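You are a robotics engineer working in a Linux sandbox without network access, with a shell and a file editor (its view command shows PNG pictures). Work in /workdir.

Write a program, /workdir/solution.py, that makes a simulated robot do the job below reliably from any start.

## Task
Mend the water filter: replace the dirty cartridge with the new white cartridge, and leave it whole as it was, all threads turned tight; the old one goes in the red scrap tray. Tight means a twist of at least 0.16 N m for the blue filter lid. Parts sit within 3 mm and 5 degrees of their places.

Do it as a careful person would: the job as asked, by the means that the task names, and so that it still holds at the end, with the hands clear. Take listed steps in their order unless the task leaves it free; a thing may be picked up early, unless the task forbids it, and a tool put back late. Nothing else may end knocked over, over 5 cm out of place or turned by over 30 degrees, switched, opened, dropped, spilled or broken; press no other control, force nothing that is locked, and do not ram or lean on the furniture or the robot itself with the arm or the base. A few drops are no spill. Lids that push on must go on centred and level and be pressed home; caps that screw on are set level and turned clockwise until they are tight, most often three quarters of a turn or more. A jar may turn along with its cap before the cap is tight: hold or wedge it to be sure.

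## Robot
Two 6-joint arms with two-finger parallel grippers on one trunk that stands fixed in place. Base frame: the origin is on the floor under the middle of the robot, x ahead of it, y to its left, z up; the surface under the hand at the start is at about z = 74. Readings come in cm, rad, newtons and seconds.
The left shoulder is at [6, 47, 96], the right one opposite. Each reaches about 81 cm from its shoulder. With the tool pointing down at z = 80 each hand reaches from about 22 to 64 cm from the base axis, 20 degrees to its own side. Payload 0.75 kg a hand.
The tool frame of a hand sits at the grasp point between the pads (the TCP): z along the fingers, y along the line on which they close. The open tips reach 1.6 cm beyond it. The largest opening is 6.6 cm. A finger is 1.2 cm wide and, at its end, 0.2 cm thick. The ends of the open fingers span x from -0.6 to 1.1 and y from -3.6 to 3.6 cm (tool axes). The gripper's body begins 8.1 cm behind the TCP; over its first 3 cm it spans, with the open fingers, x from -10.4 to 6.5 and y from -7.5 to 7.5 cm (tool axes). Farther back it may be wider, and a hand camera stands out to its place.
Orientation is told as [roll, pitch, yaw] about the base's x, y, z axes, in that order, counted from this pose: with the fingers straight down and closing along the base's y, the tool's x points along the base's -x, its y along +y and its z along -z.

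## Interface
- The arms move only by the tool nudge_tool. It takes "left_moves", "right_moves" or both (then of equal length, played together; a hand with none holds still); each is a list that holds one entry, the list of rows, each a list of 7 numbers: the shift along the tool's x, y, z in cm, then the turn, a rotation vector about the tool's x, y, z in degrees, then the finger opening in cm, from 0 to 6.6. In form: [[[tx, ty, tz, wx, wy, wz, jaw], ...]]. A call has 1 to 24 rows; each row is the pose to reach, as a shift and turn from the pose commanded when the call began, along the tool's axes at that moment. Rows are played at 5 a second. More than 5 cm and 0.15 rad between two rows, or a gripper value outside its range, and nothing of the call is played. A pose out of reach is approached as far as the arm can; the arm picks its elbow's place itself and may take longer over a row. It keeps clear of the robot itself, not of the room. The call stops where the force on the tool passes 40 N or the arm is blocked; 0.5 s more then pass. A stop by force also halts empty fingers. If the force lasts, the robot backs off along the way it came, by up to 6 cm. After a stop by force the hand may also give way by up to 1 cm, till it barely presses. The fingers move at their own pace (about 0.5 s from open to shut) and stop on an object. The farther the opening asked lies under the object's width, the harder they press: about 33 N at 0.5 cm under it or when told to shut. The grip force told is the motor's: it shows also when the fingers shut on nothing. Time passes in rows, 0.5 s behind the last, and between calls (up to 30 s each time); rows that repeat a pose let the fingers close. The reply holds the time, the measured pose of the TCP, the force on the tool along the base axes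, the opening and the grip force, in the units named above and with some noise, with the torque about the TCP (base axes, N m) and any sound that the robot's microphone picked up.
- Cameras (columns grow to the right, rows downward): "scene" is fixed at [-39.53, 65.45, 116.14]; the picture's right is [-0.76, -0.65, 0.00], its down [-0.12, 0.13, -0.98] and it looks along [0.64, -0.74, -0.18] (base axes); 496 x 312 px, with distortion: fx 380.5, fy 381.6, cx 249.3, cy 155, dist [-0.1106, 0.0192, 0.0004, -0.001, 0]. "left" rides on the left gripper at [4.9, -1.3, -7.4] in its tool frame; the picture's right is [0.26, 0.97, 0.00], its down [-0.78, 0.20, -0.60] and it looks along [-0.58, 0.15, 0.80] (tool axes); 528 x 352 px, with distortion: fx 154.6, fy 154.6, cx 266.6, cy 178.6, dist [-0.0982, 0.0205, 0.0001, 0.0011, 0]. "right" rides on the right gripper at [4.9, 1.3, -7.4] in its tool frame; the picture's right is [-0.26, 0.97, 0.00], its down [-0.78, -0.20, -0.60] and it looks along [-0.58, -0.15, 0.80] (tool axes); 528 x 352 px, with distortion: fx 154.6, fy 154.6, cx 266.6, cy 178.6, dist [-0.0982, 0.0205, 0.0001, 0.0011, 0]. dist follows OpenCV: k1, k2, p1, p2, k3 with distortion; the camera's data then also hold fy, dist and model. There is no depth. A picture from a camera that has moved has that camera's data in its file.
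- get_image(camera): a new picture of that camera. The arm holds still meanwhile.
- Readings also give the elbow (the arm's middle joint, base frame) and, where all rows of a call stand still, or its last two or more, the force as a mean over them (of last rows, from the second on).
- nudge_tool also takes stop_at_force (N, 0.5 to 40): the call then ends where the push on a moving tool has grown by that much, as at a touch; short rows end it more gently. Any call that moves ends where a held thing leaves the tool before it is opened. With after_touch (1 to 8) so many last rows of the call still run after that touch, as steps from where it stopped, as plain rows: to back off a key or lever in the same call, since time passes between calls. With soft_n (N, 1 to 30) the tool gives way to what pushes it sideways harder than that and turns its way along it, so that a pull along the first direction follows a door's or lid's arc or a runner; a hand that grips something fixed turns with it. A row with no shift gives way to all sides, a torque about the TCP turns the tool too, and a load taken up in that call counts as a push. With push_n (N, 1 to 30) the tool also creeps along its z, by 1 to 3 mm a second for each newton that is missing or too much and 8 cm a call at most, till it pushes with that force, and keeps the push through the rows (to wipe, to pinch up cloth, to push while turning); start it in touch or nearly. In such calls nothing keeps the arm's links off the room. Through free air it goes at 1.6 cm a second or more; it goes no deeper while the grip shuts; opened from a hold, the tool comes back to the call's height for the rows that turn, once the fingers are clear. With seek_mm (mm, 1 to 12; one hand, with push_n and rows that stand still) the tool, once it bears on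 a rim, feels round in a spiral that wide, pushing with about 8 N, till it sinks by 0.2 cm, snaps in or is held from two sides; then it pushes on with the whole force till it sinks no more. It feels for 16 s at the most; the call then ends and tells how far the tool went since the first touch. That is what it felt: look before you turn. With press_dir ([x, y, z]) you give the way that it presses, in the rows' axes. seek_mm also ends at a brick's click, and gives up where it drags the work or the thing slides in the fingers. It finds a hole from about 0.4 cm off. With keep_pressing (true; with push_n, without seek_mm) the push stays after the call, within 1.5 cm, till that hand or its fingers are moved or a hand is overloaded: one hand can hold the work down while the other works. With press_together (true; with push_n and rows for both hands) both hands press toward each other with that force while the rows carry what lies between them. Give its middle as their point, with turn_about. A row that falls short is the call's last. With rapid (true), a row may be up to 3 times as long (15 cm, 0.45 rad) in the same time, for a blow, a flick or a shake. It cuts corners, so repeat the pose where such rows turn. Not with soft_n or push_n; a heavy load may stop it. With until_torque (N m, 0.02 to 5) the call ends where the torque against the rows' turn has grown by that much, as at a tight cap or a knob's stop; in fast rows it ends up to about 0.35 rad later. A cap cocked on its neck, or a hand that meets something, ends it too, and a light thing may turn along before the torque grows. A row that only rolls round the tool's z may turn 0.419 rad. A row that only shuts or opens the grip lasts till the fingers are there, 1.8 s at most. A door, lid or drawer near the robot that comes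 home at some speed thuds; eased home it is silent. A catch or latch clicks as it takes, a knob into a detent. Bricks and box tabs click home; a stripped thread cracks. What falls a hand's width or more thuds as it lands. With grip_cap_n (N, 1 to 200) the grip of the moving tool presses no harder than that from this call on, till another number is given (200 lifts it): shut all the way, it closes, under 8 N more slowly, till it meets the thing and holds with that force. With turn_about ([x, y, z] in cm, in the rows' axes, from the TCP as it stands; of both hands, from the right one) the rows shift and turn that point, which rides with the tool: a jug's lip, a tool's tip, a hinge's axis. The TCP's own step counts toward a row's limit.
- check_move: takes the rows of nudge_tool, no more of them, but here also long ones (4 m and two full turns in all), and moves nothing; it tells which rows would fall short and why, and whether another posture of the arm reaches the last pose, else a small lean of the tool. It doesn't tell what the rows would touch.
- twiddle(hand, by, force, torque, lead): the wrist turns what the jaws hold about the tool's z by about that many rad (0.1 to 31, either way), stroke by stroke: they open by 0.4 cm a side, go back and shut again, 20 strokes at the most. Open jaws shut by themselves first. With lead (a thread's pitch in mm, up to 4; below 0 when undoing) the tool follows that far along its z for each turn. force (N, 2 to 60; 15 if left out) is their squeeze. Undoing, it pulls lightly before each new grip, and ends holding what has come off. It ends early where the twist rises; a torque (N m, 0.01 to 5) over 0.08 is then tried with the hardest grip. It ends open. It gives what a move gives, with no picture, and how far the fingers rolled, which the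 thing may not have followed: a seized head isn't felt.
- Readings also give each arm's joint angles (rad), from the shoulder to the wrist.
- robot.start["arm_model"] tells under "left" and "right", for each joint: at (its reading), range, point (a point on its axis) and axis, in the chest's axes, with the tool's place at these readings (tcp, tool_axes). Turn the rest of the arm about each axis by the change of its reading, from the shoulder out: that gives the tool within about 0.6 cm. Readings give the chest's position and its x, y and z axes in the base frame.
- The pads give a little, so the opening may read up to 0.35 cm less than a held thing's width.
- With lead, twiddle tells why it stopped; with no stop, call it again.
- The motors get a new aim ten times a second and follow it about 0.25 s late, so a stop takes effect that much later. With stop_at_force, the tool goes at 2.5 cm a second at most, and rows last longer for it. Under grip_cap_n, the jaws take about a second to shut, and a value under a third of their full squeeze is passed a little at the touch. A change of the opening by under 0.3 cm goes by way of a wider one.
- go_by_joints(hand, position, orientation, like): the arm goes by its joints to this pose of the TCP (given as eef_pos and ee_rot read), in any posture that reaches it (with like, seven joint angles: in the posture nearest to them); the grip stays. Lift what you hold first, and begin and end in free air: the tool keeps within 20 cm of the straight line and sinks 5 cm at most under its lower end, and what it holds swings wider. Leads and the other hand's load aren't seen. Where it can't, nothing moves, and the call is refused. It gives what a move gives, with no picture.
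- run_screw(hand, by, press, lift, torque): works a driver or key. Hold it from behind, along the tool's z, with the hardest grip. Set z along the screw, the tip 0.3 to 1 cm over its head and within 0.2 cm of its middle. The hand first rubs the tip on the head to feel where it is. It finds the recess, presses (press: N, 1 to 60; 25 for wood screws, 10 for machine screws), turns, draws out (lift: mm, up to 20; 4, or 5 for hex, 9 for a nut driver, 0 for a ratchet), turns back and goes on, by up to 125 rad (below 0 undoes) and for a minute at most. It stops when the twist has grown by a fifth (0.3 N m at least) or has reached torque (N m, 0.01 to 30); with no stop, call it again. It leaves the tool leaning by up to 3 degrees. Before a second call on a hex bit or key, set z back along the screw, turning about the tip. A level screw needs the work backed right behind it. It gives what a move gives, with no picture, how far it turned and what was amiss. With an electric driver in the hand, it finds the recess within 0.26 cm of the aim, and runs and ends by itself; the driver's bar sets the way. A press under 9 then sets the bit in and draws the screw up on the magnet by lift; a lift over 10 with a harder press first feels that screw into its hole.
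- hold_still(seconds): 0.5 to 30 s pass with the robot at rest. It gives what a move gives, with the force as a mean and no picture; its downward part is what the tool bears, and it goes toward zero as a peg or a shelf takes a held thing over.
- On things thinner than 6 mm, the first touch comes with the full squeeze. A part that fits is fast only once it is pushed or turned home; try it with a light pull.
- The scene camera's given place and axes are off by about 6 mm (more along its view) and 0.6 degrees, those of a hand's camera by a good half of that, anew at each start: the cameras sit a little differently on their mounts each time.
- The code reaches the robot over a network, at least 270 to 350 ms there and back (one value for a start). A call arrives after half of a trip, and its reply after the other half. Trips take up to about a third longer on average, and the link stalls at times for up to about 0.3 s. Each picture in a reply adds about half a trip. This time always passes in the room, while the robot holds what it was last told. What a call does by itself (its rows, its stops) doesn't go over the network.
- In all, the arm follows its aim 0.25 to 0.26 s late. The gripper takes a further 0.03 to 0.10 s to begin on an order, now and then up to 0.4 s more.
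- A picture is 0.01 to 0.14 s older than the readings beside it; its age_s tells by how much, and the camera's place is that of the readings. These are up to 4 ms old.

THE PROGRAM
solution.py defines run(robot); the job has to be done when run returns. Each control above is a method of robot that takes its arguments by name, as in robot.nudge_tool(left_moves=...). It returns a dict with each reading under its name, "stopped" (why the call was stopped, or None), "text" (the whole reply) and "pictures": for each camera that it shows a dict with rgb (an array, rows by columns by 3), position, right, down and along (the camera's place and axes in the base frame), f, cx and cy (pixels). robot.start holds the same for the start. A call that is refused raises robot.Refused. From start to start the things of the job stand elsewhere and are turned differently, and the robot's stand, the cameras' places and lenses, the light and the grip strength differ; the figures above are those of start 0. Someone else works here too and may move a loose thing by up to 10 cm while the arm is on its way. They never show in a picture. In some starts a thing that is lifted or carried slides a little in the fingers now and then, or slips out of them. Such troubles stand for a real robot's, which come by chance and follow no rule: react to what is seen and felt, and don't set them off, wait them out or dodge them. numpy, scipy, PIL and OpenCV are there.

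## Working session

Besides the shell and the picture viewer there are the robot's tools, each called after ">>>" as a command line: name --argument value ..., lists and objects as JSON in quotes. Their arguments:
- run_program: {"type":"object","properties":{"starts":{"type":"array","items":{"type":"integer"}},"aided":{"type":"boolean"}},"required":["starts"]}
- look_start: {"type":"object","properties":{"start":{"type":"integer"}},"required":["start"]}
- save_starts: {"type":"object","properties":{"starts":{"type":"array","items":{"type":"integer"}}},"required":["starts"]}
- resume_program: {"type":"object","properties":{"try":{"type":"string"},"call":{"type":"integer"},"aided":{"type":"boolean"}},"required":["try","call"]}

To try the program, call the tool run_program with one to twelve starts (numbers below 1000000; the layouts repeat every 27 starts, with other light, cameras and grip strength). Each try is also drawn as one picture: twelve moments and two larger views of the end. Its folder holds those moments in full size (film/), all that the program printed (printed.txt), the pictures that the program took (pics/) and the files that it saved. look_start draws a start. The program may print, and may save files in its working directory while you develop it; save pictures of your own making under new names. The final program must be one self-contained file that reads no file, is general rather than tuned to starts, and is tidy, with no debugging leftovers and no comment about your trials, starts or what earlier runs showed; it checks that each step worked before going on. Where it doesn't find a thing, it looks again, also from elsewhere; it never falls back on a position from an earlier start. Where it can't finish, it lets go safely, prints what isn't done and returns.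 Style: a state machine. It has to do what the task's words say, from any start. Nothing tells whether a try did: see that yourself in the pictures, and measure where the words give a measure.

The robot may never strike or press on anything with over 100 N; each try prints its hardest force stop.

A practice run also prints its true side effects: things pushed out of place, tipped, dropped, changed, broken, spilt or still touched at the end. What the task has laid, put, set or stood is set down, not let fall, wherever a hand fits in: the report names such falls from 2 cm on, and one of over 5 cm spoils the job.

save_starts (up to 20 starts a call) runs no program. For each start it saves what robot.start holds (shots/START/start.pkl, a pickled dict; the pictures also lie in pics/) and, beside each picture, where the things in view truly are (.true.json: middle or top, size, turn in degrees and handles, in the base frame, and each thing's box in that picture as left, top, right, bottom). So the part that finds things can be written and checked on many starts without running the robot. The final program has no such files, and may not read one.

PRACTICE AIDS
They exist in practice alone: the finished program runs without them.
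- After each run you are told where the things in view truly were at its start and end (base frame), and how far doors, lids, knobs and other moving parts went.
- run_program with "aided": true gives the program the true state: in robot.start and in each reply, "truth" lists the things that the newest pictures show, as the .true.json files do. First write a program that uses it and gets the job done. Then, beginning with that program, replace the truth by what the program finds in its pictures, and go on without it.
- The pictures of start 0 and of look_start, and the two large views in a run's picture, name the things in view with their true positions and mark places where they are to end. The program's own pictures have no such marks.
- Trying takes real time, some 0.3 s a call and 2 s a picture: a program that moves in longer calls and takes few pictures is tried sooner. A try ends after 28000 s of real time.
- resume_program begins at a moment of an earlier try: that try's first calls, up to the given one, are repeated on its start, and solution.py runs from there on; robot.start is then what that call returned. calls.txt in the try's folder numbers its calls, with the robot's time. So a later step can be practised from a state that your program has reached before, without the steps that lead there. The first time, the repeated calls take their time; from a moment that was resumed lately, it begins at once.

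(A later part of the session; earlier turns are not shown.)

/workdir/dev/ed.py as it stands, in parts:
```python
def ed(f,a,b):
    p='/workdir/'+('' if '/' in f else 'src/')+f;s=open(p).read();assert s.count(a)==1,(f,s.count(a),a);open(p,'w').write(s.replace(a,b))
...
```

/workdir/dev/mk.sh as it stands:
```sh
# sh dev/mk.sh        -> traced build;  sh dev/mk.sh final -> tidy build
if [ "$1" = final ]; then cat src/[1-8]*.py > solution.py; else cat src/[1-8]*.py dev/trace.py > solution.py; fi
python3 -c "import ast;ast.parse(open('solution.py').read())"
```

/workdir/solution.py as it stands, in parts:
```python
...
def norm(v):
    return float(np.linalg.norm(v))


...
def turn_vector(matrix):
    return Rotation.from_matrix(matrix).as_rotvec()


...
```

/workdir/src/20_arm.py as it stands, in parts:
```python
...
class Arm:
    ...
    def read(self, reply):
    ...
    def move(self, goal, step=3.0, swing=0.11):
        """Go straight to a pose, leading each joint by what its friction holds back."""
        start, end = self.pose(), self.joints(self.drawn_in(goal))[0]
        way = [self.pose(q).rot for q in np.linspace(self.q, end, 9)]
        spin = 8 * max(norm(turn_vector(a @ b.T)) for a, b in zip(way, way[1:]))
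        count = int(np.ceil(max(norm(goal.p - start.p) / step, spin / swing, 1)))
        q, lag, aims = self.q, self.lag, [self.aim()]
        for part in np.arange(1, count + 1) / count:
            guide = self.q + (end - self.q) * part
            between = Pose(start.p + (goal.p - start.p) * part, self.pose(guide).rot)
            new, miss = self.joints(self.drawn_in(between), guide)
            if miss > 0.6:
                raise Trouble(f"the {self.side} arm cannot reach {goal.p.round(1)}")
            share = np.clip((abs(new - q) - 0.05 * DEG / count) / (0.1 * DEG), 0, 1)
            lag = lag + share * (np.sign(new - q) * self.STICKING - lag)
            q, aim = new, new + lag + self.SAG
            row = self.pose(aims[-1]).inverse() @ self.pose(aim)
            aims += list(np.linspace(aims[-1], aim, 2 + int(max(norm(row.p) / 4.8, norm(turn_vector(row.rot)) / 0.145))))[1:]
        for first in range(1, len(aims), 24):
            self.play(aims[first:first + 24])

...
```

```bash
cd /workdir && cat src/70_job.py
```

```text
# ---------------------------------------------------------------- the job

THREAD = 3 * 2 * np.pi  # from tight to free
SNUG, TIGHT = 0.25, 0.36  # N m: the least twist that counts, and the twist aimed for
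SURVEY = {  # places of the tool, each with its yaw and lean
    "left": [(40, 14, 103, -0.7, 0.4), (44, 13, 100, -2.2, 0.0), (46, 16, 100, 0.6, 0.0), (48, 18, 100, -0.6, 0.7)],
    "right": [(40, -30, 105, 0.5, 0.3), (34, -40, 103, 0.2, 0.0), (42, -20, 100, -0.9, 0.0), (46, -16, 103, 0.7, 0.6),
              (34, -8, 104, 0.9, 0.3), (42, -13, 100, 2.3, 0.0), (38, -16, 100, 0.7, 0.0)],
}


class Job(Bench):
    """The state machine. Each state does one step, checks it and names the next state."""

    def __init__(self, robot):
        super().__init__(robot)
        self.wound = THREAD       # how far the lid is screwed on
        self.drawn = np.zeros(3)  # how far the filter has been carried from its place

    def survey(self):
        """Calibrate the arms and find the things."""
        shift = np.array([1.5, 1.0, 1.0]) * min(len(self.table.views), 2)
        views = []
        for arm in self.left, self.right:
            views.append(arm.look())
            for *p, yaw, lean in SURVEY[arm.side]:
                arm.move(Pose(p + shift, tool_axes(yaw, lean)))
                views.append(arm.look())
            self.rest(arm)
        views = views[1:] + views[:1]
        for _ in range(2):
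            views = [view for view in views if not self.table.add(view)]
        self.table.adjust(3)
        views = self.table.views
        if any(sum(view.arm is arm for view in views) < len(SURVEY[arm.side]) for arm in self.arms):
            raise Trouble("too few pictures show the table")
        for thing in self.housing, self.new, self.holder, self.tray:
            if not thing.find(views, [TABLE], avoid=None if thing is self.housing else self.housing):
                raise Trouble(f"the {thing.name} is not to be seen")
        if not self.lid.find(views, [SHUT], self.housing.pose.p, 3):
            raise Trouble("the lid is not to be seen")
        self.cap.pose, self.old.pose = (upright(at(self.housing.pose.p, z)) for z in (CAPPED, SEATED))
        self.chart_room()
        return self.unscrew

    def shift_filter(self, by):
        """Slide the filter a short way, with most of its weight taken off the table."""
        arm, housing = self.right, self.housing
        goal = housing.pose.p + by
        housing.grips = [option for option in (housing.by_lid if self.wound > 1 else housing.by_neck)
                         if arm.reaches(upright(goal + 2 * UP, arm.heading(goal)) @ option.hold)]
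        self.take(arm, housing, [TABLE])
        start, tool = housing.pose, arm.pose()
        try:
            arm.rise(tool.p[2] + 1.2, step=0.4)
            arm.move(Pose(tool.p + by + 1.5 * UP, tool.rot), step=0.5)
        finally:
            arm.lower(arm.pose().level(tool.p[2] - 0.3))
            arm.let_go()
            arm.rise(98.0)
            way = at(arm.pose().p - tool.p, 0)
            housing.pose = Pose(start.p + way, start.rot)
            self.move_along(housing, start.p)
            self.drawn += way
        self.locate_site(arm, housing, 100.0)

    def draw_near(self, spare):
        """Bring the filter to where the right hand can turn its lid, with `spare` cm of height left over."""
        high = upright(at(self.housing.pose.p, LOOSE + 2.0 + spare)) @ self.lid.by_bar.hold
        lack = self.right.drawn_in(high).p - high.p
        if lack.any():
            self.shift_filter(lack + 1.5 * lack / norm(lack))

    def find_lid(self, spare):
        """Find the filter with the lid on it, and have it within reach."""
        arm = self.right
        arm.jaw = OPEN
        self.locate_site(arm, self.housing, 100.0)
        if self.wound > 1:
            self.draw_near(spare)
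        p = at(self.housing.pose.p, np.interp(self.wound, (0, THREAD), (LOOSE, SHUT)))
        views = [arm.look()]
        self.travel(arm, (upright(p, arm.heading(p)) @ self.lid.by_bar.hold).raised(HOVER))
        self.locate(arm, self.lid, [p[2]], views + [arm.look()])

    def stroke(self, angle, per_row, **options):
        """Grip the lid's bar anew and turn it by up to `angle`, pressing the filter onto the table."""
        arm, lid, sign = self.right, self.lid, np.sign(angle)

        def pose():
            wound_back = arm.heading(lid.pose.p) + sign * 78 * DEG
            return upright(at(lid.pose(UP * 6.5), lid.pose.p[2]), wound_back + wrap(lid.pose.yaw - wound_back, np.pi))

        if arm.load:
            self.release(arm, rise=2.0)
            arm.move((pose() @ lid.by_bar.hold).raised(2.2), swing=0.14)
        else:
            self.travel(arm, (pose() @ lid.by_bar.hold).raised(HOVER))
        if not lid.measure([arm.look()], pose()):
            raise Trouble("the lid is not where the hand expects it")
        self.seize(arm, lid, pose(), lid.by_bar)
        before = arm.q[5]
        arm.roll(sign * min(abs(angle), 165 * DEG - sign * before), per_row, push_n=8, **options)
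        self.wound += arm.q[5] - before

    def unscrew(self):
        self.find_lid(spare=3.0)
        while self.wound > -0.5:
            self.stroke(-self.wound - 0.7, 15 * DEG)
        self.release(self.right)
        return self.park_lid

    def park_lid(self):
        arm, housing = self.right, self.housing
        self.wound, before = 0.0, housing.pose
        self.pick_up(arm, self.lid, [LOOSE, TABLE])
        if housing.measure([arm.look()], before.raised(2.0)) and housing.pose.p[2] > TABLE + 1:
            housing.pose, self.wound = before, np.pi
            arm.lower(arm.pose().raised(-4))
            self.release(arm)
            return self.unscrew
        housing.pose = before
        self.lift(arm, CAPPED + 4.0)
        self.stand_aside(arm, easy=56)
        return self.park_cap

    def park_cap(self):
        arm, cap = self.right, self.cap
        self.pick_up(arm, cap, [CAPPED, IN_HOLDER], then=[at(self.holder.pose.p, IN_HOLDER)])
        p = at(self.locate_site(arm, self.holder, 92.0), IN_HOLDER)
        self.put(arm, p, 1.5)
        self.confirm(arm, cap, p, within=0.7)
        return self.scrap_old

    def scrap_old(self):
        arm, old = self.right, self.old
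        self.pick_up(arm, old, [SEATED, IN_TRAY, TABLE])
        self.lift(arm, self.housing.top() + 2.0)
        p = at(self.locate_site(arm, self.tray, 100.0), IN_TRAY)
        self.put(arm, p, 1.0, slack=1.2)
        self.confirm(arm, old, p, within=2.5)
        return self.insert_new

    def insert_new(self):
        arm, new = self.right, self.new
        self.fetch(new, [TABLE, SEATED], at(self.housing.pose.p, SEATED))
        p = at(self.locate_site(arm, self.housing, 101.0), SEATED)
        self.put(arm, p, self.housing.top() + 0.7 - SEATED)
        self.confirm(arm, new, p)
        return self.refit_cap

    def refit_cap(self):
        arm, cap, new = self.right, self.cap, self.new
        self.pick_up(arm, cap, [IN_HOLDER, CAPPED], then=[at(new.pose.p, CAPPED)])
        self.travel(arm, (upright(new.pose.p, arm.heading(new.pose.p) - arm.hold.yaw) @ arm.hold).level(96.0))
        self.locate(arm, new, [SEATED])
        p = at(new.pose.p, CAPPED)
        self.put(arm, p, 1.5)
        self.confirm(arm, cap, p)
        return self.set_lid

    def set_lid(self):
        arm, lid, housing = self.right, self.lid, self.housing
        if not arm.load:
            self.locate_site(arm, housing, 100.0)
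            self.draw_near(spare=0.5)
        self.fetch(lid, [TABLE, LOOSE, SHUT], at(housing.pose.p, LOOSE + 2))
        p = at(self.locate_site(arm, housing, 97.0), LOOSE)
        yaw = self.line_up(arm, p, CAPPED + 1.1 - LOOSE, [arm.heading(p) - arm.hold.yaw + 0.4]).yaw
        view = arm.look()
        self.check_hold(arm, view)
        p = at(fit_pose(housing, [view], housing.pose, ON_TABLE, (4, 3, 2))[0].p, LOOSE)
        tool = upright(p, yaw) @ arm.hold
        arm.settle(tool.raised(0.7), arm.hold.inverse().p, within=0.07, height=0.3)
        arm.lower(tool.raised(-0.1), step=0.4)
        for twist in 0.2, 0.4, 0.6:  # turning lets the lid find the neck and starts the thread
            arm.move(upright(p - 0.2 * UP, yaw - twist) @ arm.hold, swing=0.05)
        self.release(arm)
        self.confirm(arm, lid, p, within=1.5)
        return self.tighten

    def tighten(self):
        arm, lid = self.right, self.lid
        self.find_lid(spare=0.0)
        while self.wound < 1.5 * THREAD:
            self.stroke(np.pi, 8 * DEG, until_torque=0.22)
            for _ in range(10):
                if not (arm.stopped or 0.14 < arm.twist) or arm.twist > TIGHT or arm.q[5] > 168 * DEG:
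                    break
                arm.roll((3 if arm.twist > SNUG else 5) * DEG, 2 * DEG, push_n=10)
            if arm.twist > TIGHT or (arm.twist > SNUG and arm.q[5] < 160 * DEG):
                break
        else:
            self.release(arm)
            self.wound = 0.0
            return self.set_lid
        arm.roll(-2 * DEG, 2 * DEG)
        self.release(arm)
        self.confirm(arm, lid, at(lid.pose.p, SHUT), within=1.0)
        return self.put_back

    def put_back(self):
        if norm(self.drawn) > 1:
            self.shift_filter(-self.drawn)
        return self.withdraw

    def withdraw(self):
        for arm in self.arms:
            if arm.load:
                self.put(arm, self.free_spot(arm, easy=99), 2.0, slack=3.0)
            self.rest(arm)
        return None

    def back_off(self):
        """After a step that went wrong: let go of what is not being carried, and raise the hands."""
        for arm in self.arms:
            if arm.load is self.lid and arm.width < 2:
                self.release(arm)
            if not arm.load and arm.opening < 3:
                arm.grip(3.0)
            arm.rise(min(arm.pose().p[2] + 12, 101.0))


def run(robot):
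    job = Job(robot)
    state, visits, troubled = job.survey, Counter(), False
    while state:
        visits[state] += 1
        if visits[state] > 4:
            print(f"Not done: the step {state.__name__} and those after it.")
            state = None if state == job.withdraw else job.withdraw
            continue
        print(state.__name__)
        try:
            if troubled:
                job.back_off()
            state, troubled = state(), False
        except (Trouble, robot.Refused) as trouble:
            print(f"  {trouble}")
            troubled = True
```

```bash
cd /workdir && cat dev/trace.py dev/ed.py dev/why.sh dev/lidset.py dev/slides.py dev/res.py dev/off.py
```

```text
# ---- dev tracing
import pickle,traceback,time
LOG=[];OUT=[];TRUTH={};SNAP={}
np.set_printoptions(precision=2,suppress=True,linewidth=200)
NAMES={'housing':'water filter housing','lid':'blue filter lid','centring cap':'yellow centring cap','new cartridge':'white cartridge','old cartridge':'dirty cartridge','cap holder':'cap holder','scrap tray':'red scrap tray'}
def log(*a): OUT.append(f'[{len(LOG)-1}] '+' '.join(map(str,a)))
_print=print
def print(*a): log('#####',*a);_print(*a) if a[0].startswith((' ','Not','Done')) else 0
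class Rec:
    def __init__(s,robot):
        s.r=robot; s.start=robot.start; s.Refused=robot.Refused; LOG.append(('start',{},robot.start,None)); s.note(robot.start)
    def note(s,o):
        for t in o.get('truth',[]): TRUTH[t['name']]=t
    def __getattr__(s,n):
        def f(**k):
            o=getattr(s.r,n)(**k); J=JOB[0]
            LOG.append((n,k,o,{a.side:(a.errors,a.load and a.load.name,a.hold and (a.hold.p,a.hold.rot)) for a in J.arms})); s.note(o); SNAP[len(LOG)-1]=({t.name:t.pose and (t.pose.p,t.pose.rot) for t in J.things},J.wound,J.drawn.copy(),{a.side:(a.lag,a.jaw,a.width) for a in J.arms})
            ex=[l for l in o.get('text','').split('\n') if not l.startswith(('left_','right_','chest','clock','head','stops so')) and 'joints allow' not in l]
            if ex and n!='get_image': log('TEXT',ex)
            return o
        return f
def vs(thing,pose):
    t=TRUTH.get(NAMES[thing.name]);s='%s %s y%.0f t%.1f'%(thing.name,pose.p,pose.yaw/DEG,pose.tilt/DEG)
    if t: s+=' | err %s y%s t%s'%(pose(UP*(.3 if thing.name=='centring cap' else thing.height/2))-t['centre'],t['yaw'],t['tilt'])
    return s
def st(A):
    P=A.pose();return '%s %s y%.0f l%.1f Fz%.0f Tz%.2f j%.2f'%(A.side[0],P.p,P.yaw/DEG,180-P.tilt/DEG,A.push,A.twist,A.opening)
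def tru(thing):
    t=TRUTH.get(NAMES[thing.name]);return '%s%s y%s t%s'%(thing.name[:3],t['centre'],t['yaw'],t['tilt']) if t else ''
def hook(cls,name,after):
    f=getattr(cls,name)
    def g(*a,**k):
        n=len(LOG);r=f(*a,**k);log(name,after(r,len(LOG)-n,*a));return r
    g.__name__=name;setattr(cls,name,g)
SH=[0];_fit=fit_pose
def fit_pose(*a,**k):
    r=_fit(*a,**k);SH.append(round(float(r[1]),2));return r
def shares():
    s=SH[1:];del SH[1:];return s[-6:]
hook(Thing,'find',lambda r,n,t,*a:(vs(t,t.pose) if r else t.name+' NOT FOUND')+' %s'%shares()[1::2])
hook(Thing,'measure',lambda r,n,t,*a:(vs(t,t.pose) if r else t.name+' NOT THERE')+' %s'%shares())
hook(Bench,'check_hold',lambda r,n,b,A,*a:vs(A.load,A.pose()@A.hold.inverse())+' hold %s l%.1f %s'%(A.hold.p,180-A.hold.tilt/DEG,shares()))
hook(Bench,'seize',lambda r,n,b,A,t,*a:'n%d '%n+st(A)+' hold %s '%A.hold.p+tru(t))
hook(Arm,'lower',lambda r,n,A,*a:'n%d gap %.2f '%(n,r)+st(A)+' '+(tru(A.load) if A.load else ''))
hook(Arm,'roll',lambda r,n,A,*a:'%.0f '%(a[0]/DEG)+st(A)+' '+tru(JOB[0].lid)+' '+tru(JOB[0].housing))
hook(Bench,'release',lambda r,n,b,A,*a:'n%d '%n+st(A))
JOB=[];_init=Job.__init__
def init(s,r): JOB.append(s);_init(s,r)
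Job.__init__=init
_run=run
def run(robot):
    try: _run(Rec(robot))
    except Exception: log(traceback.format_exc());_print(traceback.format_exc()[-600:])
    finally:
        log('END',*[tru(t) for t in JOB[0].things])
        pickle.dump(LOG,open('log.pkl','wb'));pickle.dump((SNAP,JOB[0].room),open('snap.pkl','wb'));open('dev.txt','w').write('\n'.join(OUT)+'\n')
def ed(f,a,b):
    p='/workdir/'+('' if '/' in f else 'src/')+f;s=open(p).read();assert s.count(a)==1,(f,s.count(a),a);open(p,'w').write(s.replace(a,b))
def between(f,a,z,b):
    p='/workdir/'+('' if '/' in f else 'src/')+f;s=open(p).read();assert s.count(a)==1,(f,s.count(a),a);i=s.index(a);j=s.index(z,i+1) if z else len(s);open(p,'w').write(s[:i]+b+s[j:])
# sh dev/why.sh run [before] [after] [count]
grep -m${4:-1} -B${2:-8} -A${3:-3} -E "#####   |Traceback" runs/$1/dev.txt | sed 's/  */ /g; s/\[ /[/g; s/ cartridge//; s/centring //' | cut -c1-170
import pickle,sys,os,re,numpy as np
for run in sys.argv[1:]:
    txt=open(run+'/dev.txt').read()
    m=re.search(r'\[(\d+)\] ##### set_lid',txt)
    if not m: continue
    L=pickle.load(open(f'{run}/log.pkl','rb'));out=[];tr={};seen=False
    for i in range(int(m.group(1)),len(L)):
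        n,k,o,s=L[i];tr.update({t['name']:t for t in o.get('truth',[])})
        if 'clock' not in o: continue
        l,h=tr['blue filter lid'],tr['water filter housing'];d=np.subtract(l['centre'],h['centre'])
        if s['right'][1]=='lid' and np.hypot(*d[:2])<1.5 and l['centre'][2]<91.6: seen=True
        if seen:
            out.append('%s(%.1f,%.1f) %.1f t%d F%.0f%s'%('' if s['right'][1] else 'FREE',d[0],d[1],l['centre'][2],l['tilt'],o['right_ft_force'][2],' STOP' if o['stopped'] else ''))
            if sum('FREE' in x for x in out)>1: break
    print(os.path.basename(run),i,' | '.join(out[-6:]))
exec(open('/workdir/dev/off.py').read())
import os
for run in sys.argv[1:]:
    L=pickle.load(open(f'{run}/log.pkl','rb'));rob=types.SimpleNamespace(start=L[0][2]);A={s:Arm(rob,s) for s in('right','left')}
    last={};out=[];prev={};gf=[]
    for i,(n,k,o,s) in enumerate(L):
        if not s or 'clock' not in o: continue
        tr={t['name']:t for t in o.get('truth',[])}
        held=[s[x][1] for x in s]
        for nm,full in NAMES.items():
            if full in tr:
                c=np.array(tr[full]['centre'])
                if nm in prev and nm not in held and 'housing' not in held and norm(c-prev[nm][0])>1.5: out.append(f'  MOVED {nm} [{prev[nm][1]}-{i}] {prev[nm][0]}->{c} y{tr[full]["yaw"]}')
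                prev[nm]=c,i
        for side,a in A.items():
            a.errors=s[side][0];l=s[side][1]
            if not l or NAMES[l] not in tr: last.pop(side,None);continue
            a.read(o);P=a.pose();t=tr[NAMES[l]];rel=P.inverse()(t['centre']);gf.append(o[side+'_grasp_force'])
            if side in last:
                r0,t0,P0,tl=last[side]
                if abs(((rel-r0)@P.rot.T)[2])>.4: out.append(f'  [{i}] {l} slid {(rel-r0)@P.rot.T} tilt {tl}->{t["tilt"]} t+{o["clock"]-t0:.0f}s move {P.p-P0.p} Fz{a.push} j{a.opening}')
                last[side]=rel,t0,P,t['tilt']
            else:
                po=L[i-1][2];a.read(po);pt={t['name']:t for t in po['truth']}.get(NAMES[l])
                if pt and norm(rel-a.pose().inverse()(pt['centre']))>.3: out.append(f'  [{i}] {l} slid at first {(rel-a.pose().inverse()(pt["centre"]))@P.rot.T} tilt {t["tilt"]} move {P.p-a.pose().p} {list(k)[1:]}')
                last[side]=rel,po['clock'],P,t['tilt']
    print(os.path.basename(run),'grip %.0f'%np.median(gf));[print(x) for x in out if 'push_n' not in x]
"python3 dev/res.py run call state [extra.py]: build a solution.py that resumes in that state"
import pickle,sys,os,base64,zlib,numpy as np
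run,call,state=sys.argv[1],int(sys.argv[2]),sys.argv[3]
L=pickle.load(open(f'/workdir/runs/{run}/log.pkl','rb'));arms=L[min(call+1,len(L)-1)][3];truth={}
for n,k,o,s in L[:call+1]: truth.update({t['name']:t for t in o.get('truth',[])})
snap=room=None
if os.path.exists(f'/workdir/runs/{run}/snap.pkl'):
    S,room=pickle.load(open(f'/workdir/runs/{run}/snap.pkl','rb'));snap=S[min(call+1,len(L)-1)];room=room.astype(np.float16)
st0=dict(L[0][2]);st0['pictures']={k:{**p,'rgb':p['rgb'][:9,:9]} for k,p in st0['pictures'].items()};st0=base64.b64encode(pickle.dumps(st0))
blob=base64.b64encode(zlib.compress(pickle.dumps((arms,truth,snap,room))))
os.system('cd /workdir && sh dev/mk.sh')
open('/workdir/solution.py','a').write(f'''
import base64,zlib
def resumed(J):
    arms,truth,snap,room=pickle.loads(zlib.decompress(base64.b64decode({blob!r})))
    T={{t.name:t for t in J.things}}
    for k in truth: TRUTH.setdefault(k,truth[k])
    for a in J.arms:
        e,l,h=arms[a.side];a.errors=e;a.load=l and T[l];a.hold=h and Pose(*h);a.width=a.opening;a.jaw=0 if l else OPEN
        if snap: a.lag,_,a.width=snap[3][a.side]
    for t in J.things:
        if snap: t.pose=snap[0][t.name] and Pose(*snap[0][t.name])
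        else:
            u=truth.get(NAMES[t.name]);t.pose=u and upright(at(u['centre'],u['foot_top_z'][0]+(.9 if t is J.cap else 0)),u['yaw']*DEG)
    J.room=np.full(Table.GRID.shape[:2],20.) if room is None else room.astype(float)
    if snap: J.wound,J.drawn=snap[1:3]
    return J.{state}
Job.survey=resumed
def init2(s,r):
    now=r.start;r.start=pickle.loads(base64.b64decode({st0!r}));LOG[0]=('start',{{}},r.start,None);init(s,r)
    for a in s.arms:a.read(now)
Job.__init__=init2
'''+(open(sys.argv[4]).read() if len(sys.argv)>4 else ''))
"offline helpers"
import glob,pickle,sys,time,types
sys.path.insert(0,'/workdir/dev')
from mont import mont
for _f in sorted(glob.glob('/workdir/src/[1-8]*.py')): exec(compile(open(_f).read(),_f,'exec'))
np.set_printoptions(precision=2,suppress=True,linewidth=200)
NAMES={'housing':'water filter housing','lid':'blue filter lid','centring cap':'yellow centring cap','new cartridge':'white cartridge','old cartridge':'dirty cartridge','cap holder':'cap holder','scrap tray':'red scrap tray'}
def load(run):
    "log, a Job (arms at the end), views by call number"
    L=pickle.load(open(f'/workdir/runs/{run}/log.pkl','rb'));rob=types.SimpleNamespace(start=L[0][2])
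    J=Job(rob);arms={a.side:a for a in J.arms};V={};T={t.name:t for t in J.things};truth={}
    for i,(n,k,o,s) in enumerate(L):
        for side,(e,l,h) in (s or {}).items():
            a=arms[side];a.errors=e;a.load=l and T[l];a.hold=h and Pose(*h)
        if 'clock' in o:
            for a in arms.values(): a.read(o)
        truth={**truth,**{t['name']:t for t in o.get('truth',[])}}
        for c,p in o['pictures'].items():
            v=View(p,arms.get(c));v.truth=truth;v.i=i;V[i if i else c]=v
    return L,J,V
def draw(v,parts,size=70,scale=4,centre=None):
    c=np.rint(v.project(np.vstack([p[0] for p in parts]).mean(0) if centre is None else centre)).astype(int)
    M=np.float32([[scale,0,-(c[0]-size)*scale],[0,scale,-(c[1]-size)*scale]])
    im=cv2.warpAffine(v.rgb[...,::-1].astype(np.uint8),M,(2*size*scale,)*2,flags=cv2.INTER_CUBIC)
    for p in parts:
        for u in outline(v,p[0],3.)[1]: cv2.circle(im,tuple(np.rint(np.clip((u-c+size)*scale,-9999,9999)).astype(int).tolist()),1,(0,255,0),-1)
    if v.arm:
        m=cv2.warpAffine(free_pixels(v),M,(2*size*scale,)*2);im[abs(m-.5)<.15]=(0,0,255)
    return im
def show(v,thing,pose=None,px=360):
    pose=pose or thing.pose;parts=[(pose(p.points),) for p in thing.parts if p.colour is not None] or [(pose(rings((5,1.5))),)]
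    uv=v.project(np.vstack([p[0] for p in parts]));size=int(np.clip(np.ptp(uv,axis=0).max()*.7+8,20,150))
    return cv2.resize(draw(v,parts,size,max(1,int(round(px/2/size)))),(px,px),interpolation=cv2.INTER_AREA)
def calls(run,a,b,names=(),side='right'):
    L,J,V=load(run);A=getattr(J,side)
    for i in range(len(L)):
        n,k,o,s=L[i]
        if s:A.errors=s[side][0]
        if 'clock' in o:A.read(o)
        if a<=i<=b:
            P=A.pose();tr={t['name']:t for t in o.get('truth',[])};mv=k.get(side+'_moves')
            print(i,n[:5],o.get('clock'),{x:y for x,y in k.items() if 'moves' not in x},mv and (len(mv[0]),np.array(mv[0][-1])),P.p,'y%.0f l%.1f F%s T%.2f j%.2f'%(P.yaw/DEG,180-P.tilt/DEG,o.get(side+'_ft_force'),A.twist,A.opening),
              [(tr[NAMES[x]]['centre'],tr[NAMES[x]]['yaw'],tr[NAMES[x]]['tilt']) for x in names if NAMES[x] in tr])
    return L,J,V
def sheet(ims,cols,out='/workdir/view/a.png'):
    ims=list(ims)
    while len(ims)%cols: ims.append(np.zeros_like(ims[0]))
    cv2.imwrite(out,np.vstack([np.hstack(ims[i:i+cols]) for i in range(0,len(ims),cols)]))
def bgr(v): return np.ascontiguousarray(v.rgb[...,::-1].astype(np.uint8))
def surveyed(run):
    L,J,V=load(run)
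    for a in J.arms:a.load=None;a.read(L[0][2])
    J.table.views=vs=[V[i] for i in V if not isinstance(i,str) and i<=29]
    for v in vs:v.follow_model()
    J.table.adjust(1)
    for t in J.housing,J.new,J.holder,J.tray:t.find(vs,[74.],avoid=J.housing if t is not J.housing else None)
    return L,J,V
def ortho(J):
    acc=0
    for v in J.table.views:
        ray=v.p-Table.GRID;w=(ray[...,2:]/np.linalg.norm(ray,axis=2,keepdims=True))**6;f=free_pixels(v)[...,None]
        acc=acc+w*sample(np.dstack([v.rgb[...,::-1]*f,f]),v.project(Table.GRID))
    return np.ascontiguousarray((acc[...,:3]/(acc[...,3:]+1e-6)).astype(np.uint8))
```

```bash
cd /workdir && python3 - <<'E'
exec(open('dev/ed.py').read())
ed('src/20_arm.py','''            aims += list(np.linspace(aims[-1], aim, 2 + int(max(norm(row.p) / 4.8, norm(turn_vector(row.rot)) / 0.145))))[1:]
''','''            pieces = 1 + int(max(norm(row.p) / 4.8, norm(turn_vector(row.rot)) / 0.145))
            aims += list(np.linspace(aims[-1], aim, pieces + 1)[1:])
''')
E
sh dev/mk.sh && wc solution.py
```

```text
 1360  7704 64918 solution.py
```

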